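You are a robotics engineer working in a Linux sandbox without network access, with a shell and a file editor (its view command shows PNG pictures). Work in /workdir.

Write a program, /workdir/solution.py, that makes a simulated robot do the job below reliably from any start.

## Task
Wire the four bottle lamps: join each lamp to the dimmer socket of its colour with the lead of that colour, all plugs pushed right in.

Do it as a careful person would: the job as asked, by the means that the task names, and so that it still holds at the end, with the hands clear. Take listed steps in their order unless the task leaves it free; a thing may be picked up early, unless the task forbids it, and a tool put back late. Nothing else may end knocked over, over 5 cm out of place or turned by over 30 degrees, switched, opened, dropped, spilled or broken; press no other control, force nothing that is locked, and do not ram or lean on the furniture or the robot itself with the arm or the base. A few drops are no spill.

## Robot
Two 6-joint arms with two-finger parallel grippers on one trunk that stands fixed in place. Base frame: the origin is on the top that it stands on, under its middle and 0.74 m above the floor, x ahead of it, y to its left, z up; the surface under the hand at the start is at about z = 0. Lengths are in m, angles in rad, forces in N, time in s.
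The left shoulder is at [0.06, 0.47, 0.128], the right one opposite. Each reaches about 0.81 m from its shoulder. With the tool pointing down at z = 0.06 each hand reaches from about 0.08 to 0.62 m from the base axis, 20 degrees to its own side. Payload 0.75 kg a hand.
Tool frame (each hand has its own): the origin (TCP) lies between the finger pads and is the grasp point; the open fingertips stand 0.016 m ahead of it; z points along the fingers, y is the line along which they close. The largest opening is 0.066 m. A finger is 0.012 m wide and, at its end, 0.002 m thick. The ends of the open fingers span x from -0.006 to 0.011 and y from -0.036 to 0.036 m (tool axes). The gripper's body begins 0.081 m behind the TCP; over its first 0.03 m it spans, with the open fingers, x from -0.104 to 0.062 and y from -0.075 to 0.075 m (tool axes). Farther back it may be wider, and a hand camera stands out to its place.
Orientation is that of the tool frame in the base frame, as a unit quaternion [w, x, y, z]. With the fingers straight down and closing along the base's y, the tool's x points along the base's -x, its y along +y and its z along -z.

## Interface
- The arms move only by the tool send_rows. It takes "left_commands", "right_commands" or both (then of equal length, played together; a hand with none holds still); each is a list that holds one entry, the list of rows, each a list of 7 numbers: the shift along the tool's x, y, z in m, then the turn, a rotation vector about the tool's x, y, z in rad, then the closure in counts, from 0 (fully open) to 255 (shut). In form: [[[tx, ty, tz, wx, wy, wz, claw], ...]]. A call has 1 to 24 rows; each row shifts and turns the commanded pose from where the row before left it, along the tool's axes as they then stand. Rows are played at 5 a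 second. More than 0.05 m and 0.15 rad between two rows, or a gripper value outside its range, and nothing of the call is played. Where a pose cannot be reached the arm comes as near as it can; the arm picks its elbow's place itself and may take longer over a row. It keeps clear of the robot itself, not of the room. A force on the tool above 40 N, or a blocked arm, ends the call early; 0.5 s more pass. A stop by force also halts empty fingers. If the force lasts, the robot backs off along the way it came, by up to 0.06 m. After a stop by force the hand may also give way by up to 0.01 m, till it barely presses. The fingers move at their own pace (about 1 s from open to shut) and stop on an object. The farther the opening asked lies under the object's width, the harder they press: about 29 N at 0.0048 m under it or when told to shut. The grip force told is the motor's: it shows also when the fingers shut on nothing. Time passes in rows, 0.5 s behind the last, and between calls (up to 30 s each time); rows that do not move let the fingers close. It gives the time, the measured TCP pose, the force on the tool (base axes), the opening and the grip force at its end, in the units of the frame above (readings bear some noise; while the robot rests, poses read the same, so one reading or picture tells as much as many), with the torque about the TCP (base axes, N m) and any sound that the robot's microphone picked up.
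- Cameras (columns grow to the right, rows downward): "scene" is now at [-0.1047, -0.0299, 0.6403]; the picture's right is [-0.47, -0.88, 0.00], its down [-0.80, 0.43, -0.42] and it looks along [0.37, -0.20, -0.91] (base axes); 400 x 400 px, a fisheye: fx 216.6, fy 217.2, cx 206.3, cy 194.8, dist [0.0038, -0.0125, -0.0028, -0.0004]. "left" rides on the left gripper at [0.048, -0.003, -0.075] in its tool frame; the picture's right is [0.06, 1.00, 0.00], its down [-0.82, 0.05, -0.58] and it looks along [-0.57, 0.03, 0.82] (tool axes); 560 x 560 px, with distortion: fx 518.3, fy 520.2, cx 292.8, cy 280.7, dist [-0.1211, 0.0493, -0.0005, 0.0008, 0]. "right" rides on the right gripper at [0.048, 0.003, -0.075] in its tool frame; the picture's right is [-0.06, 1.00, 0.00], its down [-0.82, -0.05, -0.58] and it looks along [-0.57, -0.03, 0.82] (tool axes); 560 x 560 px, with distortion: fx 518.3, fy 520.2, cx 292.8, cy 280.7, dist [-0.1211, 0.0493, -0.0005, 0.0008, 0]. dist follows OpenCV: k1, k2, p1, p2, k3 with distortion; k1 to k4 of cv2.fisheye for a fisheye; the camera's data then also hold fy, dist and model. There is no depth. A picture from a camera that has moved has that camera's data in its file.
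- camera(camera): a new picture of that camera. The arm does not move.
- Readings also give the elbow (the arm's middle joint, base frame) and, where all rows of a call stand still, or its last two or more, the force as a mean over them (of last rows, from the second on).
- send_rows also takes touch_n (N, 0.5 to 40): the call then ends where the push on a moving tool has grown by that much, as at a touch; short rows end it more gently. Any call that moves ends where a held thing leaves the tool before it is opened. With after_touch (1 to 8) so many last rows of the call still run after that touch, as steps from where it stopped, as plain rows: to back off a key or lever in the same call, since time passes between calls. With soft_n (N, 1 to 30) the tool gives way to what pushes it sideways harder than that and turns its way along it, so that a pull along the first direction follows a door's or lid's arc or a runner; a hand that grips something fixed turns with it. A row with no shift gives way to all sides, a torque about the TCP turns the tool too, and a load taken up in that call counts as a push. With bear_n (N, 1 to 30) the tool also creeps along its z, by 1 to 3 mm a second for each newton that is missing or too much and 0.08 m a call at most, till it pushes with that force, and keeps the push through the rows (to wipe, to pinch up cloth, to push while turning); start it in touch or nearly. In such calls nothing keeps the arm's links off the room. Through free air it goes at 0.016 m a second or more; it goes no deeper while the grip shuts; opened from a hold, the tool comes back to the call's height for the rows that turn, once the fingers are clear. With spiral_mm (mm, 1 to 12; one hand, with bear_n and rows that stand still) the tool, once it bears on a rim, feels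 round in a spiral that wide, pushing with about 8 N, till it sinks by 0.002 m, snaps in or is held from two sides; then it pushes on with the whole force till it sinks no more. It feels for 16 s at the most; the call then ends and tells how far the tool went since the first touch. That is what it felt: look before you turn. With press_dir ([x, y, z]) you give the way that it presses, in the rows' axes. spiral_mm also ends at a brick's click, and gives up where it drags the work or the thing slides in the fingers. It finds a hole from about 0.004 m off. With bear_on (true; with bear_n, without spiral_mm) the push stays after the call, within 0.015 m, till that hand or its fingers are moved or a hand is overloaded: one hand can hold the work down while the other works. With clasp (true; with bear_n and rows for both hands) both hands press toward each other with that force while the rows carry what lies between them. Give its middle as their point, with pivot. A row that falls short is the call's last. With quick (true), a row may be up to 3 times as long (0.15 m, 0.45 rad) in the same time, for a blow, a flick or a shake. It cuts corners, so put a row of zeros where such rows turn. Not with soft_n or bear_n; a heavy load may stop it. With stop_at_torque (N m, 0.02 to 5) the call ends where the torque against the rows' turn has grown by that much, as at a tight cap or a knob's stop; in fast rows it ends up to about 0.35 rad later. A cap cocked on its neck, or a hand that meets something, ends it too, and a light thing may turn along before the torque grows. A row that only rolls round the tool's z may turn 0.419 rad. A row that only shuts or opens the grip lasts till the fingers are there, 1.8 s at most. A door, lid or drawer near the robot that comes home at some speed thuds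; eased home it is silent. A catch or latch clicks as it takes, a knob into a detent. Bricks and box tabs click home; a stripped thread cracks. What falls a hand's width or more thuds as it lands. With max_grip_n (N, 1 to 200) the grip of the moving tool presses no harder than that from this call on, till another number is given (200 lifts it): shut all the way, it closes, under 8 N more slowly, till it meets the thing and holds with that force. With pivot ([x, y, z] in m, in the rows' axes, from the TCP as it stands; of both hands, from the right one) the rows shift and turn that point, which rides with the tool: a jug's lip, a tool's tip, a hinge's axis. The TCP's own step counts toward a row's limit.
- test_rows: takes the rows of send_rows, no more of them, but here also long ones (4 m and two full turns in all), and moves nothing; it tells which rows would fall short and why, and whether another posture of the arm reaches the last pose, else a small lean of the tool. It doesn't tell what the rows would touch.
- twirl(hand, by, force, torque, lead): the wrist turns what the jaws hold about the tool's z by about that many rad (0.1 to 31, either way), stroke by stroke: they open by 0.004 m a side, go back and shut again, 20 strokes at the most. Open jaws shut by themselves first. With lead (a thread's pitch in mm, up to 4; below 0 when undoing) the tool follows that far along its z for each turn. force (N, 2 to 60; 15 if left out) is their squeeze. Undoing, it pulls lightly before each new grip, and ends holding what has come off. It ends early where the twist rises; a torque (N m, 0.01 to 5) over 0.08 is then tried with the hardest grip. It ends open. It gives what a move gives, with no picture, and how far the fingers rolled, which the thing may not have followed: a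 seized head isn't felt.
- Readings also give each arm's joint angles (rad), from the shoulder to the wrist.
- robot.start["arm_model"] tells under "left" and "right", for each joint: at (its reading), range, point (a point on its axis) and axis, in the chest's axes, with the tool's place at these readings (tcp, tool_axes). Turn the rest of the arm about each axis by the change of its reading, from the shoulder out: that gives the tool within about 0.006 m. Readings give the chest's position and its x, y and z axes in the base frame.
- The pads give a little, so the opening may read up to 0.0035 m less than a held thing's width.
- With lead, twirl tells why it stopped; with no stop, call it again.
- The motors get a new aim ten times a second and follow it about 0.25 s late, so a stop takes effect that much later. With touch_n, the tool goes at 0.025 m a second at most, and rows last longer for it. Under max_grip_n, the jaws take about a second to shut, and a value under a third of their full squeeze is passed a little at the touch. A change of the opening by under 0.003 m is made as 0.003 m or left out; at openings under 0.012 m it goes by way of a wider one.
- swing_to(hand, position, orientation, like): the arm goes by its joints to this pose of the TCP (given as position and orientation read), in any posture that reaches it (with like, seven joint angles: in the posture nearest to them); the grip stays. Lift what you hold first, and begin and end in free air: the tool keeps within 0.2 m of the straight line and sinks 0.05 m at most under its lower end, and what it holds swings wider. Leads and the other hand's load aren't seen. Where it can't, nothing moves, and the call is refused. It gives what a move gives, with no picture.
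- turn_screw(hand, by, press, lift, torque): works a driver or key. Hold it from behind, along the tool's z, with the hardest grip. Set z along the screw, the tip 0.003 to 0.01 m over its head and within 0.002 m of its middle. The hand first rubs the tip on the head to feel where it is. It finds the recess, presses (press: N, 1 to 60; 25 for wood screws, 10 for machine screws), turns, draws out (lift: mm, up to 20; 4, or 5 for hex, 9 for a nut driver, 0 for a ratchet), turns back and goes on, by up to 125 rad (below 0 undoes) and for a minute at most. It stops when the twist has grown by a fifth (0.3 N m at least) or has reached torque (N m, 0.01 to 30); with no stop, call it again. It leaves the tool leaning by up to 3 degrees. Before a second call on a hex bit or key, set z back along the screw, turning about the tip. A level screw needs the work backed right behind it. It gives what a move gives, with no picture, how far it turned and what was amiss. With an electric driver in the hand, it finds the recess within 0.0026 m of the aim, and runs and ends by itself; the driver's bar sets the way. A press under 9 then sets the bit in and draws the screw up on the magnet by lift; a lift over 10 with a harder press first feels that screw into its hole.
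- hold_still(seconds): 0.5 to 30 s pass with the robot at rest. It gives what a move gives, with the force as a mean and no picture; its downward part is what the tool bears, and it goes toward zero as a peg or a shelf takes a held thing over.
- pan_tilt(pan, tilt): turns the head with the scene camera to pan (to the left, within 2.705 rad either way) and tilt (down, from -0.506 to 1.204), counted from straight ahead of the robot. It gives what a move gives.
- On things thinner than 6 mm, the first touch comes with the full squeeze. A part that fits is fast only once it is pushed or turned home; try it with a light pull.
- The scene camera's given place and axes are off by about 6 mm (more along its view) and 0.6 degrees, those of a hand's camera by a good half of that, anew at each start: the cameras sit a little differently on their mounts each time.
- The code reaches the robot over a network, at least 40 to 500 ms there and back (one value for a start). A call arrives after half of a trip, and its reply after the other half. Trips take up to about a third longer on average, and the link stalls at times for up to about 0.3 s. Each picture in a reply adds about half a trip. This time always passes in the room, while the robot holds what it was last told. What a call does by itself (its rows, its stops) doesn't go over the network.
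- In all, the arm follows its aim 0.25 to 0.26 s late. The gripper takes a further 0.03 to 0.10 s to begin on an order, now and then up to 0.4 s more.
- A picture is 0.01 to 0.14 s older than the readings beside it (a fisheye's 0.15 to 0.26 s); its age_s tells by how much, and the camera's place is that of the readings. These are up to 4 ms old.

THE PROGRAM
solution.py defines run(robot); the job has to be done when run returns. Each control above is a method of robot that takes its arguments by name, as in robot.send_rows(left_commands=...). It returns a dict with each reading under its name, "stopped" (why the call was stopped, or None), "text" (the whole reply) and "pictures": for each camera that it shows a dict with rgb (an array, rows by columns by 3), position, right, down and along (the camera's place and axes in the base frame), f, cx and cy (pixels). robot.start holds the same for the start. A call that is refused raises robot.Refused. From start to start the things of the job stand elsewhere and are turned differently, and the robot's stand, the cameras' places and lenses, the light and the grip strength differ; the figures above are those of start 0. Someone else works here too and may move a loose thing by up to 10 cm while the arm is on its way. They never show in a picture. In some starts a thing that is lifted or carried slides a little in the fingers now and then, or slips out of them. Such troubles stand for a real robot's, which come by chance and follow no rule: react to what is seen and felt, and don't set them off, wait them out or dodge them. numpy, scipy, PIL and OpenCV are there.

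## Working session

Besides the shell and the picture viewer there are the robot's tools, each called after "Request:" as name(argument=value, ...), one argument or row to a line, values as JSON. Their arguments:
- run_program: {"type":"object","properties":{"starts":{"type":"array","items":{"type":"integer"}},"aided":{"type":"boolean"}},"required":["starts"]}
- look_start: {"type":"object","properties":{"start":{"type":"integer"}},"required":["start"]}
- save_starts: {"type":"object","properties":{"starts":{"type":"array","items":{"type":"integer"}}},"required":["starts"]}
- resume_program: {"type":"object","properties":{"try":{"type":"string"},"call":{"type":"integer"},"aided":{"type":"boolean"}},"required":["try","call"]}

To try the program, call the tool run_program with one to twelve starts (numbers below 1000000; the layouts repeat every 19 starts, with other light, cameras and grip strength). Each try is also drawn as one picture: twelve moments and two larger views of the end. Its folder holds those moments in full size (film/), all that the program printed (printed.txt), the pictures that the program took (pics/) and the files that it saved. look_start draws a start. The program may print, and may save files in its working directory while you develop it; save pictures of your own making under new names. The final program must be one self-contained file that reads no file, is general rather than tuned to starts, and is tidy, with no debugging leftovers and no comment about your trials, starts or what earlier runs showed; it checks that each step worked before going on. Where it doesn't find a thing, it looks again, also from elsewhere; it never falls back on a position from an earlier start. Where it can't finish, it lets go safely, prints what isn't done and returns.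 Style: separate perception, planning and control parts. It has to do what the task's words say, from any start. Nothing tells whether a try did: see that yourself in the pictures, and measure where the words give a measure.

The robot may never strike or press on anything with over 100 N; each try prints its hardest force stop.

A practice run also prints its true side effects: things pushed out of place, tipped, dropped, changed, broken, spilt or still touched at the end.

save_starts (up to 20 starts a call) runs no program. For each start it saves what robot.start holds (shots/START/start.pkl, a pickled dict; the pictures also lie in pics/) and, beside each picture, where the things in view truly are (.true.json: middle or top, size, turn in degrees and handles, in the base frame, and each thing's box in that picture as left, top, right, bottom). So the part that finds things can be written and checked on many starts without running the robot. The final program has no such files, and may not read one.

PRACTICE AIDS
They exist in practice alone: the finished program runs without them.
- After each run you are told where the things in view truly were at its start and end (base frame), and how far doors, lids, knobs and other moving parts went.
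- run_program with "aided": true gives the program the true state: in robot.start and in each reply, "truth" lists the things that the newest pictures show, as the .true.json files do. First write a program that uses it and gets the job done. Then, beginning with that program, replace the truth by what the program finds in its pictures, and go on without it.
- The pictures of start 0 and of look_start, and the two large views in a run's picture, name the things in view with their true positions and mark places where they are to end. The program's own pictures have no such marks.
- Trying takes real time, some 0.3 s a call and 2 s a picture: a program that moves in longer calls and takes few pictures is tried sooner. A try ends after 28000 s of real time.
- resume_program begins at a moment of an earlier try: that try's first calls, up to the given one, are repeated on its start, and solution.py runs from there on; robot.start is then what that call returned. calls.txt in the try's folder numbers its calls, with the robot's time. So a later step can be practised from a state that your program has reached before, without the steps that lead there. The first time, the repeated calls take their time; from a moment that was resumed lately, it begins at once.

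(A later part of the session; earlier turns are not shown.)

```bash
cd /workdir && cat src/a_geometry.py src/d_control.py
```

```text
"""Wire four bottle lamps to the dimmer, each with the lead of its colour.

One arm does the job.  It calibrates itself on the sockets with its hand
camera, takes each plug from the table by its body, measures how the plug
sits in the fingers and pushes it straight into its socket.

All poses are 4 x 4 matrices in the base frame.
"""
from collections import Counter
from dataclasses import dataclass
from functools import cached_property, lru_cache
from itertools import islice, product

import cv2
import numpy as np
from scipy import ndimage
from scipy.spatial import ConvexHull
from scipy.spatial.transform import Rotation

COLOURS = ("pink", "yellow", "green", "blue")
UP = np.array([0.0, 0.0, 1.0])

# The things of the job (m).
SOCKET_HEIGHT = 0.032
DISC_RADIUS = 0.013
LABEL_HEIGHT = 0.097
PLUG_RADIUS = 0.006
PLUG_HALF = 0.013           # half the length of a plug's body
PIN_LENGTH = 0.010
CORD_RADIUS = 0.002
CORD_LENGTH = 0.36
LINK = 0.01                 # spacing of the points that stand for a cord
ARCH = ([0.03, 0.17], [0.033, 0.003])   # a plugged cord's height by its distance from the row

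# The arm and its hand (m, tool axes).
FOOT = (0.105, 0.14)        # radius and height of the arm's foot
FULL_OPENING = 0.066
PLUG_GRIP = (0.008, 0.0135)     # openings at which it holds a plug's body
CORD_GRIP = (0.001, 0.007)
TIP_CORNER = np.array([0.0067, FULL_OPENING / 2, 0.016])


# --------------------------------------------------------------------------
# Geometry
# --------------------------------------------------------------------------

def unit(v):
    return v / np.linalg.norm(v, axis=-1, keepdims=True)


def pose(axes=np.eye(3), place=(0.0, 0.0, 0.0)):
    out = np.eye(4)
    out[:3, :3], out[:3, 3] = axes, place
    return out


def motion(step):
    """The pose made by a step: a shift and a rotation vector."""
    return pose(Rotation.from_rotvec(step[3:]).as_matrix(), step[:3])


def shifted(frame, shift):
    return pose(frame[:3, :3], frame[:3, 3] + shift)


def apply(frame, points):
    return np.asarray(points) @ frame[:3, :3].T + frame[:3, 3]


def within(frame, points):
    """Points of the base frame in the axes of the given frame."""
    return (np.asarray(points) - frame[:3, 3]) @ frame[:3, :3]


def difference(goal, frame):
    """Shift and rotation vector (base axes) that take frame to goal."""
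    turn = Rotation.from_matrix(goal[:3, :3] @ frame[:3, :3].T).as_rotvec()
    return np.r_[goal[:3, 3] - frame[:3, 3], turn]


def between(start, goal, part):
    step = difference(goal, start) * part
    return pose(Rotation.from_rotvec(step[3:]).as_matrix() @ start[:3, :3],
                start[:3, 3] + step[:3])


def heading(yaw):
    return np.stack([np.cos(yaw), np.sin(yaw), np.zeros_like(yaw, float)], -1)


def level(place, yaw, pitch=0.0):
    """A frame whose x points along a heading, dipping by pitch."""
    return pose(Rotation.from_euler("ZY", [yaw, pitch]).as_matrix(), place)


def yaw_of(direction):
    return float(np.arctan2(direction[1], direction[0]))


def wrap(angle):
    return (angle + np.pi) % (2 * np.pi) - np.pi


def tool_pose(place, yaw, tilt, roll=0.0):
    """Fingers down, then tilted so that they point toward the heading."""
    axes = Rotation.from_euler("ZXY", [yaw, roll, -tilt]).as_matrix()
    return pose(axes @ np.diag([-1.0, 1.0, -1.0]), place)


def fit(residuals, guess, rounds=8):
    """Gauss-Newton.  residuals(x) gives measured terms, which may hold
    outliers, and prior terms, both in standard deviations."""
    x = np.array(guess, float)
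    for _ in range(rounds):
        measured, prior = residuals(x)
        now = np.r_[measured, prior]
        slope = np.stack([np.concatenate(residuals(x + d)) - now
                          for d in np.eye(len(x)) * 1e-6], 1) / 1e-6
        scale = max(1.5, 2.5 * np.median(np.abs(measured)))
        weight = np.r_[1 / np.hypot(1, measured / scale), np.ones(len(prior))]
        step = np.linalg.lstsq(slope * weight[:, None], -now * weight, rcond=None)[0]
        x += step
        if np.abs(step).max() < 2e-5:
            break
    return x


class Chain:
    """Kinematics of one arm, as its readings tell them."""

    def __init__(self, start, side):
        self.outward = 1 if side == "left" else -1
        self.side_room = np.inf     # how far out from the arm's foot a wall may stand
        model = start["arm_model"][side]
        chest = np.array(start["chest position"])
        ranges = np.array(model["range"])
        self.used = np.flatnonzero(ranges[:, 1] > ranges[:, 0])
        self.low, self.high = ranges[self.used].T
        self.at = np.array(model["at"])[self.used]
        self.points = np.array(model["point"])[self.used] + chest
        self.axes = unit(np.array(model["axis"])[self.used])
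        tool_axes = Rotation.from_matrix(np.array(model["tool_axes"]).T)
        self.home = pose(tool_axes.as_matrix(), np.array(model["tcp"]) + chest)
        self.twists = np.zeros((6, 4, 4))
        for twist, point, axis in zip(self.twists, self.points, self.axes):
            twist[:3, :3] = np.cross(np.eye(3), axis)
            twist[:3, 3] = np.cross(point, axis)
        self.squares = self.twists @ self.twists
        self.straight = self.tool(np.zeros(6))
        links = self.links(np.zeros(6))
        hinges = [apply(link, point) for link, point in zip(links, self.points)]
        self.senses = np.sign([np.sum(link[:3, :3] @ axis) for link, axis in zip(links, self.axes)])
        self.shoulder, self.wrist = hinges[1], within(self.straight, hinges[4])
        self.upper_arm, self.forearm = hinges[2] - hinges[1], hinges[4] - hinges[2]

    def links(self, q):
        angle = (q - self.at)[..., None, None]
        turns = np.eye(4) + np.sin(angle) * self.twists + (1 - np.cos(angle)) * self.squares
        out = [turns[..., 0, :, :]]
        for joint in range(1, 6):
            out.append(out[-1] @ turns[..., joint, :, :])
        return out

    def tool(self, q):
        return self.links(q)[-1] @ self.home

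    def jacobian(self, q):
        links = np.array(self.links(q))
        axes = np.einsum("jab,jb->ja", links[:, :3, :3], self.axes)
        points = np.einsum("jab,jb->ja", links[:, :3, :3], self.points) + links[:, :3, 3]
        tcp = (links[-1] @ self.home)[:3, 3]
        return np.vstack([np.cross(axes, tcp - points).T, axes.T])

    def posture(self, goals):
        """Joint angles for an array of poses, with the elbow up and the wrist
        bent down; NaN where a pose is too far."""
        reach = goals[:, :3, :3] @ self.wrist + goals[:, :3, 3] - self.shoulder
        far = np.linalg.norm(reach, axis=1)
        a, b = np.linalg.norm(self.upper_arm), np.linalg.norm(self.forearm)
        cosine = (far ** 2 - a * a - b * b) / (2 * a * b)
        bend = np.arccos(np.clip(cosine, -1, 1))
        lean = np.arccos(reach[:, 2] / far) - np.arctan2(b * np.sin(bend), a + b * cosine)
        crook = np.arctan2(self.upper_arm[0], self.upper_arm[2])
        waist = np.arctan2(reach[:, 1], reach[:, 0])
        forearm = Rotation.from_euler("ZY", np.c_[waist, lean + bend]).as_matrix()
        hand = forearm.transpose(0, 2, 1) @ goals[:, :3, :3] @ self.straight[:3, :3].T
        q = np.c_[waist, lean - crook, bend + crook, np.arctan2(hand[:, 1, 2], hand[:, 0, 2]),
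                  np.arccos(np.clip(hand[:, 2, 2], -1, 1)), np.arctan2(hand[:, 2, 1], -hand[:, 2, 0])]
        return np.where(np.abs(cosine[:, None]) < 1, q * self.senses, np.nan)

    def refined(self, q, goal):
        """The joint angles close to q that give the pose."""
        return q + np.linalg.lstsq(self.jacobian(q), difference(goal, self.tool(q)), rcond=0.005)[0]


class Body:
    """Where hand and camera truly are: the chain with its errors, which are
    joint offsets, the seat of the camera and the seat of the arm."""

    SPREAD = np.r_[0.02, 0.02, 0.02, 0.06, 0.06, 0.06,
                   0.003, 0.003, 0.005, 0.007, 0.007, 0.007,
                   0.003, 0.003, 0.003, 0.008, 0.008, 0.008]

    def __init__(self, chain, mount, errors=np.zeros(18)):
        self.chain, self.told_mount, self.errors = chain, mount, errors
        self.offsets = errors[:6]
        self.mount = mount @ motion(errors[6:12])
        foot = chain.points[0]
        self.seat = pose(place=foot) @ motion(errors[12:]) @ pose(place=-foot)

    def with_errors(self, errors):
        return Body(self.chain, self.told_mount, errors)

    def tool(self, q):
        return self.seat @ self.chain.tool(q + self.offsets)

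    def camera(self, q):
        return self.tool(q) @ self.mount

    def posture(self, goals):
        return self.chain.posture(np.linalg.inv(self.seat) @ np.array(goals)) - self.offsets

    def jacobian(self, q):
        return self.chain.jacobian(q + self.offsets)


# --------------------------------------------------------------------------
# Control
# --------------------------------------------------------------------------

class Setback(Exception):
    """A step did not work; the job goes on from a new look."""


class Arm:
    """Moves one arm by its true poses, making up for its joints' friction."""

    PLAY = np.array([2.7, 6.0, 8.0, 1.5, 1.5, 1.0]) * 1e-3      # half of each joint's dead band (rad)
    SAG = np.array([0, 13.5, 0, 0, 0, 0]) * 1e-3                 # the band's middle
    PLAY_BY_REACH, SAG_BY_REACH = 0.027, -0.063                  # what the shoulder adds for each m of reach
    STIFFNESS = np.array([200, 200, 250, 100, 130, 1000.0])      # N m per rad

    def __init__(self, robot, side):
        self.robot, self.side = robot, side
        self.chain = Chain(robot.start, side)
        picture = robot.start["pictures"][side]
        self.lens = Lens(picture)
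        self.body = Body(self.chain, np.linalg.inv(self.chain.home) @ told_pose(picture))
        self.sounds = []
        self.read(robot.start)
        self.aim = self.q.copy()        # the commanded pose, as joint angles
        self.lead = np.zeros(6)         # how far the joints lately trailed more than expected
        self.opening = FULL_OPENING

    def read(self, reply):
        q = np.array(reply[self.side + "_joint angles"])[self.chain.used]
        miss = reply[self.side + "_position"] - self.chain.tool(q)[:3, 3]
        self.q = q + np.linalg.pinv(self.chain.jacobian(q)[:3]) @ miss
        self.width = reply[self.side + "_gripper_width"]
        self.force = np.array(reply[self.side + "_force"])
        self.sounds += [line for line in reply["text"].splitlines() if line.startswith("heard")]

    def heard(self, sound):
        """How often that sound has been heard so far."""
        return sum(line.count(sound) for line in self.sounds)

    @property
    def tool(self):
        return self.body.tool(self.q)

    def look(self):
        picture = self.robot.camera(camera=self.side)["pictures"][self.side]
        self.q = self.chain.refined(self.q, told_pose(picture) @ np.linalg.inv(self.body.told_mount))
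        return View(picture, self.body.camera(self.q), self.q)

    def rows(self, aims):
        claw = int(round(255 * (1 - self.opening / FULL_OPENING)))
        poses = self.chain.tool(np.array([self.aim] + list(aims)))
        moves = np.linalg.inv(poses[:-1]) @ poses[1:]
        turns = Rotation.from_matrix(moves[:, :3, :3]).as_rotvec()
        return {self.side + "_commands": [[row + [claw] for row in np.c_[moves[:, :3, 3], turns].tolist()]]}

    def play(self, aims, check=False):
        """Command these joint angles, one set a row."""
        for first in range(0, len(aims), 24):
            part = aims[first:first + 24]
            try:
                if check and "fall short" in self.robot.test_rows(**self.rows(part))["text"]:
                    raise Setback("the way is out of the arm's reach")
                reply = self.robot.send_rows(**self.rows(part))
            except self.robot.Refused as refusal:
                raise Setback("a move was refused: %s" % refusal)
            self.read(reply)
            if reply["stopped"] or "out of reach" in reply["text"]:
                self.aim, self.lead = self.q.copy(), np.zeros(6)
                raise Setback(reply["stopped"] or "the arm fell short")
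            self.aim = part[-1]

    def aim_for(self, q, way):
        """What to command so that joints that move this way (1, -1 or 0) come to q."""
        reach = abs(self.chain.jacobian(q)[2, 1]) * np.eye(6)[1]
        return q + self.lead + self.SAG + self.SAG_BY_REACH * reach + way * (self.PLAY + self.PLAY_BY_REACH * reach)

    def follow(self, path, learn=True, check=False):
        """Go through these joint angles, leading each joint by its dead band."""
        aims, way = [], np.zeros(6)
        for last, q in zip([self.q] + path, path):
            way = np.where(np.abs(q - last) > 3e-4, np.sign(q - last), way)
            aims.append(self.aim_for(q, way))
        self.play(aims, check)
        if learn:
            self.lead = np.clip(self.lead + 0.7 * np.abs(way) * (path[-1] - self.q), -0.03, 0.03)

    def move(self, *goals, pace=0.03, learn=True):
        """Go through these poses in straight lines, easing into the last."""
        poses = [p for a, b in zip([self.tool, *goals], goals) for p in steps(a, b, pace, 0.11)]
        before = ([self.tool] + poses)[-2]
        poses[-1:] = [between(before, goals[-1], part) for part in (0.6, 0.9, 1.0)]
        path = trace(self.body, self.q, poses, -0.01)
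        if path is None:
            raise Setback("a pose is out of the arm's reach")
        self.follow(path, learn, check=len(path) > 6)

    def miss(self, goal, point):
        return apply(goal, point) - apply(self.tool, point)

    def settle(self, goal, point, near, tries=3):
        """Bring a point of the tool's frame to within near of where the goal has it."""
        for _ in range(tries):
            if np.linalg.norm(self.miss(goal, point)) < near:
                break
            self.follow([self.joints_for(goal)])

    def joints_for(self, goal):
        path = trace(self.body, self.q, [goal], -0.01)
        if path is None:
            raise Setback("a pose is out of the arm's reach")
        return path[0]

    def push(self, goal, direction, force):
        """Go to the goal in a direction and bear that way with the force."""
        q = self.joints_for(goal)
        slope = self.body.jacobian(q)
        way = np.sign(np.linalg.lstsq(slope, np.r_[direction, 0, 0, 0], rcond=None)[0])
        self.play([self.aim_for(q, way) + slope[:3].T @ (force * direction) / self.STIFFNESS])

    def relax(self):
        self.play([self.aim_for(self.q, 0)])

    def set_fingers(self, opening):
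        self.opening = opening
        self.play([self.aim] * 2)
```

```bash
cd /workdir && sed -n 1,330p src/b_perception.py
```

```text
# --------------------------------------------------------------------------
# Perception
# --------------------------------------------------------------------------

def told_pose(picture):
    axes = np.array([picture["right"], picture["down"], picture["along"]]).T
    return pose(Rotation.from_matrix(axes).as_matrix(), picture["position"])


class Lens:
    """Maps points in a camera's axes to pixels and back."""

    def __init__(self, picture):
        self.focal = np.array([picture["f"], picture["fy"]])
        self.centre = np.array([picture["cx"], picture["cy"]])
        self.matrix = np.array([[self.focal[0], 0, self.centre[0]],
                                [0, self.focal[1], self.centre[1]], [0, 0, 1.0]])
        self.dist = np.array(picture["dist"], float)
        self.fisheye = picture["model"] == "fisheye"

    def pixels(self, points):
        """For the hand camera; points far outside the view stay outside."""
        flat = np.clip(points[..., :2] / np.maximum(points[..., 2:], 1e-3), -3, 3)
        x, y = flat[..., 0], flat[..., 1]
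        k1, k2, p1, p2, k3 = self.dist
        r2 = x * x + y * y
        gain = 1 + r2 * (k1 + r2 * (k2 + r2 * k3))
        bent = np.stack([x * gain + 2 * p1 * x * y + p2 * (r2 + 2 * x * x),
                         y * gain + 2 * p2 * x * y + p1 * (r2 + 2 * y * y)], -1)
        return bent * self.focal + self.centre

    def rays(self, pixels):
        undistort = cv2.fisheye.undistortPoints if self.fisheye else cv2.undistortPoints
        flat = undistort(np.array(pixels, float).reshape(-1, 1, 2), self.matrix, self.dist)[:, 0]
        return unit(np.c_[flat, np.ones(len(flat))])


def disc(radius):
    return cv2.getStructuringElement(cv2.MORPH_ELLIPSE, (2 * radius + 1,) * 2)


def closed(mask, radius):
    """The mask with its narrow gaps filled."""
    return cv2.morphologyEx(mask.astype(np.uint8), cv2.MORPH_CLOSE, disc(radius)) > 0


class View:
    """A picture, sorted by colour, with the pose that it was taken from."""

    def __init__(self, picture, camera, joints=None):
        self.lens, self.camera, self.joints = Lens(picture), camera, joints
        self.image = picture["rgb"].astype(np.float32) / 255
        self.size = np.array(self.image.shape[1::-1])
        smooth = cv2.GaussianBlur(self.image, (0, 0), 0.8)
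        hue, sat, self.value = cv2.split(cv2.cvtColor(smooth, cv2.COLOR_RGB2HSV))
        self.hue, self.sat = hue, sat
        lit = self.value > 0.2
        self.masks = {
            "pink": lit & (((hue > 330) | (hue < 4)) & (sat > 0.3)
                           | (hue > 295) & (hue <= 330) & (sat > 0.17)),
            "yellow": lit & (hue < 68) & ((hue > 41) & (sat > 0.36) | (hue > 36) & (sat > 0.6)),
            "green": lit & (hue > 85) & (hue < 175) & (sat > 0.2),
            "blue": lit & (hue > 180) & (hue < 228) & (sat > 0.26)}
        gleam = (self.value > 0.8) & ~np.any(list(self.masks.values()), 0)
        for mask in self.masks.values():
            mask |= gleam & closed(mask, 5)

    @cached_property
    def sockets(self):
        return find_sockets(self)

    def pixels(self, points):
        return self.lens.pixels(within(self.camera, points))

    def holds(self, pixels, margin=4):
        return ((pixels > margin) & (pixels < self.size - 1 - margin)).all(-1)

    def on_plane(self, pixels, point, normal=UP):
        """Where the rays of these pixels meet a plane."""
        rays = self.lens.rays(pixels) @ self.camera[:3, :3].T
        eye = self.camera[:3, 3]
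        return eye + rays * (((point - eye) @ normal) / (rays @ normal))[:, None]


def sample(image, pixels):
    """The image's values at an array of pixels."""
    pixels = np.asarray(pixels, np.float32)
    grid = pixels if pixels.ndim == 3 else pixels.reshape(-1, 1, 2)
    out = cv2.remap(image.astype(np.float32), grid, None, cv2.INTER_LINEAR)
    return out.reshape(pixels.shape[:-1] + image.shape[2:])


def find_edges(view, mask, pixels, normals, reach):
    """How far along each outward normal the mask's colour ends (NaN where it
    does not)."""
    step = 0.25
    run = np.arange(-reach - 4, reach + 4 + step / 2, step)
    lines = pixels[:, None] + run[None, :, None] * normals[:, None]
    inside, colours = sample(mask, lines) > 0.5, sample(view.image, lines)
    found = np.full(len(pixels), np.nan)
    for i, colour in enumerate(colours):
        ends = np.flatnonzero(inside[i, 14:-15] & ~inside[i, 15:-14]) + 14
        if not len(ends):
            continue
        k = ends[np.argmin(np.abs(run[ends]))]
        if not view.holds(lines[i, k]):
            continue
        for _ in range(2):
            beyond = colour[k + 9:k + 14].mean(0)
            contrast = colour[k - 13:k - 8].mean(0) - beyond
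            share = (colour[k - 9:k + 10] - beyond) @ contrast / (contrast @ contrast + 1e-6)
            found[i] = run[k - 9] + step * (np.clip(share, 0, 1).sum() - 0.5)
            k = int(np.clip(round((found[i] - run[0]) / step), 14, len(run) - 15))
    return found


def find_lamps(picture):
    """Rough places of the lamps in the scene camera, by their labels."""
    view, lamps = View(picture, told_pose(picture)), {}
    for colour, mask in view.masks.items():
        solid = ndimage.binary_fill_holes(mask & (view.sat > 0.3))
        solid &= ndimage.binary_closing(mask, np.ones((3, 3)))
        depth = ndimage.gaussian_filter(ndimage.distance_transform_edt(solid), 1.5)
        peaks = np.argwhere((depth == ndimage.maximum_filter(depth, 15)) & (depth > 2))
        if len(peaks):
            places = view.on_plane(peaks[:, ::-1], LABEL_HEIGHT * UP)
            lamps[colour] = list(zip(depth[tuple(peaks.T)], places))
    if len(lamps) < 3:
        return None
    middle = np.median([max(found, key=lambda f: f[0])[1] for found in lamps.values()], 0)
    best = [max(found, key=lambda f: f[0] - 8 * np.linalg.norm(f[1] - middle))[1]
            for found in lamps.values()]
    return np.array(best)


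def find_table_side(picture, foot):
    """How far the table reaches out beyond an arm's foot, in the scene camera."""
    view = View(picture, told_pose(picture))
    lit = view.value > 0.1
    places, colours = view.on_plane(np.argwhere(lit)[:, ::-1], 0 * UP), cv2.blur(view.image, (3, 3))[lit]
    ahead, outward = places[:, 0] - foot[0], (places[:, 1] - foot[1]) * np.sign(foot[1])
    tint, strip = colours / colours.sum(1, keepdims=True), (ahead > 0.14) & (ahead < 0.39)
    table = np.linalg.norm(tint - np.median(tint[strip & (np.abs(outward + 0.1) < 0.2)], 0), axis=1) < 0.06
    for far in np.arange(FOOT[0], 0.3, 0.004):
        band = table[strip & (np.abs(outward - far) < 0.008)]
        if band.sum() <= 0.4 * len(band):
            break
    return far


def find_sockets(view):
    """The pixel of each empty socket's hole, under (colour, 'lamp' or 'dimmer')."""
    found = {}
    for colour, mask in view.masks.items():
        filled = ndimage.binary_fill_holes(mask)
        discs, holes = ndimage.label(filled)[0], ndimage.label(filled & ~mask)[0]
        for number, box in enumerate(ndimage.find_objects(holes), 1):
            box = tuple(slice(max(s.start - 3, 0), s.stop + 3) for s in box)
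            hole = holes[box] == number
            if not 4 <= hole.sum() <= 4000:
                continue
            hole = ndimage.binary_dilation(hole)
            value = view.value[box]
            bright = np.median(value[ndimage.binary_dilation(hole, iterations=2) & ~hole])
            dark = value[hole].min()
            if dark > 0.55 * bright:
                continue
            weight = np.clip(((bright - value) / (bright - dark) - 0.35) / 0.3, 0, 1) * hole
            pixel = np.array(ndimage.center_of_mass(weight))[::-1] + [box[1].start, box[0].start]
            disc = discs == discs[box][hole].max()
            size = np.sqrt(disc.sum() / np.pi)
            middle = np.array(ndimage.center_of_mass(disc))[::-1]
            if np.linalg.norm(middle - pixel) > 0.2 * size or not 6 < disc.sum() / weight.sum() < 45:
                continue
            away = ndimage.distance_transform_edt(~disc)
            around = (away > 2) & (away < 3 + 0.1 * size) & (view.value > 0.25)
            if around.any():
                found[colour, "dimmer" if np.median(view.sat[around]) < 0.3 else "lamp"] = pixel
    return found


def find_fingers(views):
    """The open fingers, which stay dark in pictures from several places: their
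    mask and the pixels of their tips' corners, or None."""
    value = np.percentile([view.value for view in views], 75, axis=0)
    height, width = value.shape
    limit = 0.62 * np.median(value[:height // 5])
    dark = ndimage.label(ndimage.binary_opening(value < limit, np.ones((3, 3))))[0]
    left, right = dark[int(0.75 * height), 10], dark[int(0.6 * height), width - 5]
    if not left or not right or left == right:
        return None
    corners = []
    for finger, way in ((left, [0.8, -0.6]), (right, [-0.8, -0.6])):
        pixels = np.argwhere(dark == finger)[:, ::-1]
        corners.append(pixels[np.argsort(pixels @ way)[-4:]].mean(0))
    return ndimage.binary_dilation(np.isin(dark, [left, right]), iterations=5), np.array(corners)


class Row:
    """The lamps and the dimmer, which stand side by side.  Its frame lies on
    the table under the sockets, with x into them."""

    BOTTLE_BACK = 0.035     # from a lamp's socket to its axis
    HALF_BASE = 0.036

    def __init__(self, lamp_sockets, shoulder):
        middle = lamp_sockets.mean(0) * [1, 1, 0]
        along = np.linalg.svd((lamp_sockets - middle)[:, :2])[2][0]
        inward = np.array([along[1], -along[0], 0.0])
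        self.inward = inward * np.sign(inward @ (middle - shoulder))
        self.yaw = yaw_of(self.inward)
        self.frame = level(middle, self.yaw)
        self.bottles = within(self.frame, lamp_sockets)[:, :2] + [self.BOTTLE_BACK, 0]
        self.ends = (self.bottles[:, 1].min() - self.HALF_BASE,
                     self.bottles[:, 1].max() + self.HALF_BASE)

    def seated(self, socket_place):
        """The frame of a plug that is right in."""
        return level(socket_place - PLUG_HALF * self.inward, self.yaw)


def plug_outline(view, frame, flanks):
    """Points on the outline of a plug's body, in its own axes (x toward the
    pin), and the outline's outward normals in the picture."""
    count = 48
    angles = np.tile(np.linspace(0, 2 * np.pi, count, endpoint=False), 2)
    rims = np.c_[np.repeat([-PLUG_HALF, PLUG_HALF], count),
                 PLUG_RADIUS * np.cos(angles), PLUG_RADIUS * np.sin(angles)]
    pixels = view.pixels(apply(frame, rims))
    hull = ConvexHull(pixels, qhull_options="QJ").vertices
    points, normals = [], []
    for a, b in zip(hull, np.roll(hull, -1)):
        side = pixels[b] - pixels[a]
        if (a < count) != (b < count):
            parts = np.linspace(0.12, 0.88, 10) if flanks else []
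        else:
            parts = [0.5] if np.linalg.norm(side) > 0.3 else []
        for part in parts:
            points.append(rims[a] + part * (rims[b] - rims[a]))
            normals.append(unit(np.array([side[1], -side[0]])))
    return np.reshape(points, (-1, 3)), np.reshape(normals, (-1, 2))


def fit_plug(view, colour, guess, spread, reach, flanks=True):
    """Fit a plug's frame to its outline, which is sought within reach.
    spread tells how far it may lie from the guess: shift along its x, y, z
    and turn about its y, z.  Gives the frame and the share of the outline
    that was seen where it should be."""
    def posed(x):
        return guess @ motion(np.r_[x[:3], 0.0, x[3:]])

    def misses(x):
        return ((view.pixels(apply(posed(x), points)) - edges) * normals).sum(1)[seen] / 0.7

    x = np.zeros(5)
    scale = view.lens.focal[0] / np.linalg.norm(guess[:3, 3] - view.camera[:3, 3])
    for part in (1.0, 0.3, 0.0):
        points, normals = plug_outline(view, posed(x), flanks)
        if len(points) < 10:
            return guess, 0.0
        pixels = view.pixels(apply(posed(x), points))
        offsets = find_edges(view, view.masks[colour], pixels, normals, round(2 + part * reach * scale))
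        edges, seen = pixels + offsets[:, None] * normals, np.isfinite(offsets)
        if seen.sum() < 8:
            return guess, 0.0
        x = fit(lambda x: (misses(x), x / spread), x, rounds=4)
    return posed(x), (np.abs(misses(x)) < 2).sum() / len(points)


@dataclass
class Plug:
    colour: str
    frame: np.ndarray       # middle of the body, x toward the pin
    quality: float
    view: View

    @property
    def place(self):
        return self.frame[:3, 3]


def plug_scores(view, colour, places, yaws):
    """How much like a plug the picture looks at each place and heading: a
    thick body with nothing of its colour beside or ahead, and a thin cord behind."""
    axes = heading(yaws)[None]
    rays = unit(places - view.camera[:3, 3])[:, None]
    across = np.cross(axes, rays)
    sine = np.linalg.norm(across, axis=-1, keepdims=True)
    across = across / sine
    end = PLUG_HALF + PLUG_RADIUS * np.sqrt(1 - np.minimum(sine, 1) ** 2) / sine
    others = np.any([mask for name, mask in view.masks.items() if name != colour], 0)
    shade = np.maximum(view.masks[colour], 0.4 * others)

    def share(image, spots):
        points = np.stack([places[:, None] + along * axes + side * across for along, side in spots], 2)
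        return sample(image, view.pixels(points).reshape(len(places), -1, 2)).reshape(points.shape[:3]).mean(2)

    body = share(shade, [(a, s) for a in (-0.011, -0.004, 0.004, 0.011) for s in (-0.0045, 0.0045)])
    cord = share(shade, [(-end - a, 0) for a in (0.002, 0.005, 0.008, 0.011)])
    own = view.masks[colour]
    beside = share(own, [(a, s) for a in (-0.008, 0.0, 0.008) for s in (-0.008, 0.008)])
    neck = share(own, [(-end - a, s) for a in (0.003, 0.008) for s in (-0.0052, 0.0052)])
    ahead = share(own, [(end + a, s) for a in (0.003, 0.007) for s in (-0.002, 0.002)])
    return body + 0.5 * (cord - 1) - 0.6 * beside - 0.4 * neck - 0.4 * ahead


def find_plugs(view, colour, row):
    """The plugs of one colour that lie on the table in front of the row."""
    depth = ndimage.distance_transform_edt(view.masks[colour])
    pixels = np.argwhere(depth > 3)[:, ::-1]
    if not len(pixels):
        return []
    places = view.on_plane(pixels, PLUG_RADIUS * UP)
    distance = within(view.camera, places)[:, 2]
    radius = depth[depth > 3] * distance / view.lens.focal[0]
    in_front = (view.camera[2, 3] > 0.2 * distance) & (within(row.frame, places)[:, 0] < 0)
    places = places[in_front & (radius > 0.6 * PLUG_RADIUS) & (radius < 1.7 * PLUG_RADIUS)]
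    if not len(places):
        return []
    places = places[np.unique(np.round(places[:, :2] / 0.0015), axis=0, return_index=True)[1]]
    yaws = np.radians(np.arange(0, 360, 10))
    scores = plug_scores(view, colour, places, yaws)
    spread = np.array([0.005, 0.005, 1e-4, 0.002, 0.2])
    plugs = []
    while scores.max() > 0.6 and len(plugs) < 4:
        i, j = np.unravel_index(scores.argmax(), scores.shape)
        frame, quality = fit_plug(view, colour, level(places[i], yaws[j]), spread, 0.003)
        if quality > 0.4 and all(np.linalg.norm(frame[:3, 3] - other.place) > 0.009 for other in plugs):
            plugs.append(Plug(colour, frame, quality, view))
```

```bash
cd /workdir && sed -n 331,620p src/b_perception.py
```

```text
        scores[np.linalg.norm(places - places[i], axis=1) < 0.01] = 0
    return plugs


def refind_plug(plug, view):
    """The plug's frame as a second, closer picture shows it, also if it rests
    on something; None if it is not there any more."""
    sight = plug.view.camera[:3, 3] - plug.place
    spread = np.array([0.002, 0.003, 0.002, 0.1, 0.1])
    fits = [fit_plug(view, plug.colour, shifted(plug.frame, lift * sight / sight[2]), spread, 0.004)
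            for lift in (0.0, 0.005, 0.01)]
    frame, quality = max(fits, key=lambda found: found[1])
    return frame if quality > 0.45 else None


def find_held_plug(view, colour, expected):
    """The plug between the fingers, which may have slid or turned there, or None."""
    spread = np.array([0.003, 0.001, 0.002, 0.1, 0.04])
    best = Plug(colour, None, 0.55, view)
    for slide, drop, pitch in product((0, -0.005, 0.005), (0, -0.003, 0.003), (0, -0.25, 0.25)):
        guess = expected @ level((slide, 0, drop), 0, pitch)
        frame, quality = fit_plug(view, colour, guess, spread, 0.0025, flanks=False)
        if quality > best.quality:
            best = Plug(colour, frame, quality, view)
        if quality > 0.72:
            break
    return None if best.frame is None else best


def cord_among(places, place, yaw):
    """The frame of the cord that these places form near one place, with x
    along it and nearest to the heading; None unless a single cord runs there."""
    for _ in range(2):
        near = places[np.linalg.norm((places - place)[:, :2], axis=1) < 0.012]
        if len(near) < 40:
            return None
        place = near.mean(0)
    spread, axes = np.linalg.svd(near - place, full_matrices=False)[1:]
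    if spread[1] > 0.42 * spread[0]:
        return None
    return level(place, yaw_of(axes[0] * (1 if axes[0] @ heading(yaw) > 0 else -1)))


def refind_cord(frame, colour, view):
    """The cord's frame as a second, closer picture shows it, or None."""
    span = np.arange(-0.025, 0.025, 0.001)
    places = apply(frame, np.stack(np.meshgrid(span, span, 0.0), -1).reshape(-1, 3))
    own = sample(view.masks[colour], view.pixels(places)) > 0.5
    return cord_among(places[own], frame[:3, 3], yaw_of(frame[:3, 0]))


def standing_out(views, colour, seated):
    """By how much the plug in a socket stands farther out than one that is
    right in, told by where its thick body ends; None if no plug shows there."""
    step, thick = 0.0005, 0.0095
    back, aside = np.meshgrid(np.arange(0.006, 0.032, step), np.arange(-0.014, 0.014, step), indexing="ij")
    axis, middle = seated[:3, 0], seated[:3, 3]
    found = []
    for view in views:
        ray = unit(middle - view.camera[:3, 3])
        across = np.cross(axis, ray)
        pixels = view.pixels(middle - back[..., None] * axis + aside[..., None] * unit(across))
        colours = sample(view.image, pixels)
        plug = colours[:8, np.abs(aside[0]) < 0.003].mean((0, 1))
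        ground = np.where(aside[..., None] < 0, colours[:, :1], colours[:, -1:])
        unlike_ground = ((colours - ground) * (plug - ground)).sum(2) > 0.25 * ((plug - ground) ** 2).sum(2)
        own = (sample(view.masks[colour], pixels) > 0.5) & unlike_ground
        body = ndimage.binary_erosion(own, np.ones((1, round(thick / step)))).any(1)
        if view.holds(pixels).all() and body[0] and not body.all():
            rim = np.sqrt(PLUG_RADIUS ** 2 - thick ** 2 / 4) * (axis @ ray) / np.linalg.norm(across)
            found.append(back[body.argmin(), 0] - rim - PLUG_HALF)
    return float(np.median(found)) if found else None


def mosaic(views, layers, fingers, places):
    """One layer for each view, sampled at these places, each in the view that
    sees it most steeply; NaN where none does."""
    steepest = np.zeros(places.shape[:2])
    out = np.full(places.shape[:2] + layers[0].shape[2:], np.nan, np.float32)
    for view, layer in zip(views, layers):
        pixels = view.pixels(places)
        steep = unit(view.camera[:3, 3] - places)[..., 2]
        better = view.holds(pixels) & (sample(fingers, pixels) < 0.5) & (steep > steepest)
        steepest[better], out[better] = steep[better], sample(layer, pixels)[better]
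    return out


class Table:
    """A map of what lies in front of the row: the leads by colour, and
    anything else that is not bare table.  seated gives, for each colour, the
    frames of the plugs that are in."""

    CELL = 0.001

    def __init__(self, views, row, fingers, seated):
        self.row = row
        x = np.arange(-0.34, self.CELL, self.CELL)
        y = np.arange(row.ends[0] - 0.28, row.ends[1] + 0.28, self.CELL)
        self.corner = np.array([x[0], y[0]])
        self.places = apply(row.frame, np.stack(np.meshgrid(x, y, ARCH[1][-1], indexing="ij"), -1)[:, :, 0])
        picture = mosaic(views, [cv2.blur(view.image, (3, 3)) for view in views], fingers, self.places)
        self.seen = np.isfinite(picture[..., 0])
        tint = picture / (picture.sum(2, keepdims=True) + 1e-3)
        odd = np.linalg.norm(tint - np.median(tint[self.seen], 0), axis=2) > 0.075
        from_core = self.distances(self.distances(~np.pad(odd, 1))[1:-1, 1:-1] > 0.018)
        self.clutter = from_core < 0.018
        self.leads = {}
        for colour in COLOURS:
            rise = np.zeros(self.seen.shape)
            for frame in seated[colour]:
                aside = np.abs(y - within(row.frame, frame[:3, 3])[1])
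                share = np.clip((0.03 - 0.45 * x[:, None] - aside) / 0.02, 0, 1)
                rise = np.maximum(rise, share * (np.interp(-x, *ARCH) - ARCH[1][-1])[:, None])
            places = self.places + rise[..., None] * UP
            lead = mosaic(views, [view.masks[colour] for view in views], fingers, places) > 0.5
            self.leads[colour] = lead & (from_core > 0.024)
        self.others = {colour: np.any([lead for name, lead in self.leads.items() if name != colour], 0)
                       for colour in COLOURS}
        self.arches = self.drawn([self.cord_from(colour, frame)[:13] for colour in COLOURS for frame in seated[colour]])

    def cells(self, points):
        """Index of the cells under these points."""
        index = np.round((within(self.row.frame, points)[..., :2] - self.corner) / self.CELL).astype(int)
        return tuple(np.moveaxis(np.clip(index, 0, np.array(self.seen.shape) - 1), -1, 0))

    def distances(self, mask):
        """How far each cell is from the mask."""
        far = cv2.distanceTransform((~mask).astype(np.uint8), cv2.DIST_L2, cv2.DIST_MASK_PRECISE)
        return np.minimum(far * self.CELL, 1.0)

    def free_beside(self, colour, frame, radius):
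        """How far to the right and to the left of a plug's or cord's axis the
        fingertips find no other lead."""
        x, y = np.meshgrid(np.arange(-0.010, 0.007, self.CELL), np.arange(0, 0.02, self.CELL))
        free = []
        for side in (-1, 1):
            cells = self.cells(apply(frame, np.stack([x, side * y, 0 * x], -1)))
            own = self.leads[colour][cells] & (y > radius + 0.005)
            free.append(y[own | self.others[colour][cells] | ~self.seen[cells]].min(initial=0.02))
        return np.array(free)

    def drawn(self, lines):
        """The mask of cords along these lines of points."""
        corners = [np.array(self.cells(line)[::-1], np.int32).T.copy() for line in lines]
        return cv2.polylines(np.zeros(self.seen.shape, np.uint8), corners, False, 1, 4) > 0

    def in_strip(self, mask, frame, back, ahead, half):
        x, y = np.meshgrid(np.arange(back, ahead, self.CELL), np.arange(-half, half, self.CELL))
        return mask[self.cells(apply(frame, np.stack([x, y, 0 * x], -1)))].sum() > 5

    def near_arch(self, frame, half):
        """Whether a plugged cord stands high within so far beside a plug or cord."""
        return self.in_strip(self.arches, frame, -0.035, 0.025, half)

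    def overhung(self, colour, frame):
        """Whether a cord passes over this plug or cord and would be lifted with it."""
        return self.near_arch(frame, 0.015) or self.in_strip(self.others[colour], frame, -PLUG_HALF, 0.026, 0.0045)

    def covering(self, colour):
        """The colours of the leads that cross over this one."""
        gaps = closed(self.leads[colour], 8) & ~self.leads[colour]
        return {name for name, lead in self.leads.items() if (lead & gaps).sum() > 5}

    def cord_from(self, colour, frame):
        """Points along a lead, from a frame backward: the smoothest line that
        keeps to its colour, if need be passing under other things."""
        own = cv2.blur(self.leads[colour].astype(np.float32), (3, 3))
        worth = np.maximum(2 * own - 1, np.where(self.others[colour] | ~self.seen, -0.2, -1))
        worth = np.pad(worth[1:-1, 1:-1], 1, constant_values=-1)
        turns = np.radians([0, 7, -7, 15, -15, 26, -26, 40, -40, 60, -60])
        lines, yaws, scores = frame[None, None, :3, 3], np.array([yaw_of(-frame[:3, 0])]), np.zeros(1)
        best, best_score = lines[0], 0.0
        for _ in range(round((CORD_LENGTH + 2 * PLUG_HALF) / LINK)):
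            yaw = yaws[:, None] + turns
            spots = [lines[:, -1:] + part * LINK * heading(yaw) for part in (0.3, 0.65, 1.0)]
            gain = np.mean([worth[self.cells(spot)] for spot in spots], 0)
            again = np.linalg.norm(spots[-1][:, :, None] - lines[:, None], axis=3).min(2) < 0.7 * LINK
            score = (scores[:, None] + np.where(again, -0.5, gain) - 1.2 * turns ** 2).ravel()
            order = np.argsort(-score)
            state = np.c_[spots[-1].reshape(-1, 3)[:, :2] / 0.002, yaw.ravel() / 0.2].round()
            keep = order[np.sort(np.unique(state[order], axis=0, return_index=True)[1])[:150]]
            lines = np.concatenate([lines[keep // len(turns)], spots[-1].reshape(-1, 1, 3)[keep]], 1)
            yaws, scores = yaw.ravel()[keep], score[keep]
            if scores[0] > best_score:
                best, best_score = lines[0], scores[0]
        return best * [1, 1, 0] + ARCH[1][-1] * UP

    def far_end(self, colour, frame):
        """The frame of the last that shows of a lead, following it from a frame backward."""
        line = self.cord_from(colour, frame)
        return level(line[-1], yaw_of(line[-1] - line[-3])) if len(line) > 3 else None

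    def some_cord(self, colour):
        """A frame on the longest piece of a lead, or None."""
        pieces = ndimage.label(self.leads[colour], np.ones((3, 3)))[0]
        places = self.places[pieces == np.bincount(pieces.ravel(), pieces.ravel() > 0).argmax()]
        frames = (cord_among(places, place, self.row.yaw) for place in places[::40] if pieces.any())
        return next((frame for frame in frames if frame is not None), None)


def loose_plugs(views, row, colour, table, seated):
    """The plugs of a lead that lie on the table; seated are the frames of those that are in."""
    def is_seated(plug):
        eye = plug.view.camera[:3, 3]
        return any(np.linalg.norm(np.cross(frame[:3, 3] - eye, unit(plug.place - eye))) < 0.016
                   for frame in seated)

    def merit(plug):
        return plug.quality + 0.3 * unit(plug.view.camera[:3, 3] - plug.place)[2]

    plugs = []
    for plug in sorted((p for view in views for p in find_plugs(view, colour, row)), key=merit, reverse=True):
        offsets = [np.abs(within(other.frame, plug.place)[:2]) for other in plugs]
        if (all(along > 0.025 or across > 0.01 for along, across in offsets)
                and not is_seated(plug) and not table.clutter[table.cells(plug.place)]):
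            plugs.append(plug)
    return plugs[:2 - len(seated)]


class Calibration:
    """Fits the arm's errors and the sockets' places to all that its camera saw."""

    def __init__(self, body, lens):
        self.body, self.lens = body, lens
        self.sightings = []     # (joint angles, landmark, pixel)
        self.places = {}        # landmark -> place
        self.fingertips = None

    def note(self, view, landmark, pixel, height):
        """A landmark at a known height was seen at this pixel."""
        self.sightings.append((view.joints, landmark, pixel))
        if landmark not in self.places:
            self.places[landmark] = view.on_plane(pixel, height * UP)[0]

    def note_sockets(self, view):
        for socket, pixel in view.sockets.items():
            self.note(view, socket, pixel, SOCKET_HEIGHT)

    def note_plugs(self, view, row):
        for colour in COLOURS:
            for plug in find_plugs(view, colour, row):
                if plug.quality < 0.7:
                    continue
                known = [mark for mark, place in self.places.items()
                         if mark[0] == colour and np.linalg.norm(place - plug.place) < 0.02]
                mark = known[0] if known else (colour, len(self.places))
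                self.note(view, mark, view.pixels(plug.place), PLUG_RADIUS)

    def update(self):
        """Refit; gives the usual miss in pixels."""
        marks = list(self.places)
        joints, seen, pixels = zip(*self.sightings)
        joints, pixels = np.array(joints), np.array(pixels)
        which = [marks.index(mark) for mark in seen]
        heights = np.array([self.places[mark][2] for mark in marks])
        tips = TIP_CORNER * [[1, -1, 1], [1, 1, 1]]

        def unpack(x):
            return self.body.with_errors(x[:18]), np.c_[x[18:].reshape(-1, 2), heights]

        def residuals(x):
            body, places = unpack(x)
            cameras = body.camera(joints)
            local = np.einsum("na,nab->nb", places[which] - cameras[:, :3, 3], cameras[:, :3, :3])
            prior = x[:18] / Body.SPREAD
            if self.fingertips is not None:
                prior = np.r_[prior, (self.lens.pixels(within(body.mount, tips)) - self.fingertips).ravel() / 2]
            return (self.lens.pixels(local) - pixels).ravel() / 1.5, prior

        x = fit(residuals, np.r_[self.body.errors, np.ravel([self.places[m][:2] for m in marks])], 20)
        self.body, places = unpack(x)
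        self.places = dict(zip(marks, places))
        return float(1.5 * np.median(np.abs(residuals(x)[0])))

    def sockets(self):
        """The sockets that were seen more than once."""
        seen = [mark for _, mark, _ in self.sightings]
        return {mark: place for mark, place in self.places.items()
                if mark[1] in ("lamp", "dimmer") and seen.count(mark) > 1}
```

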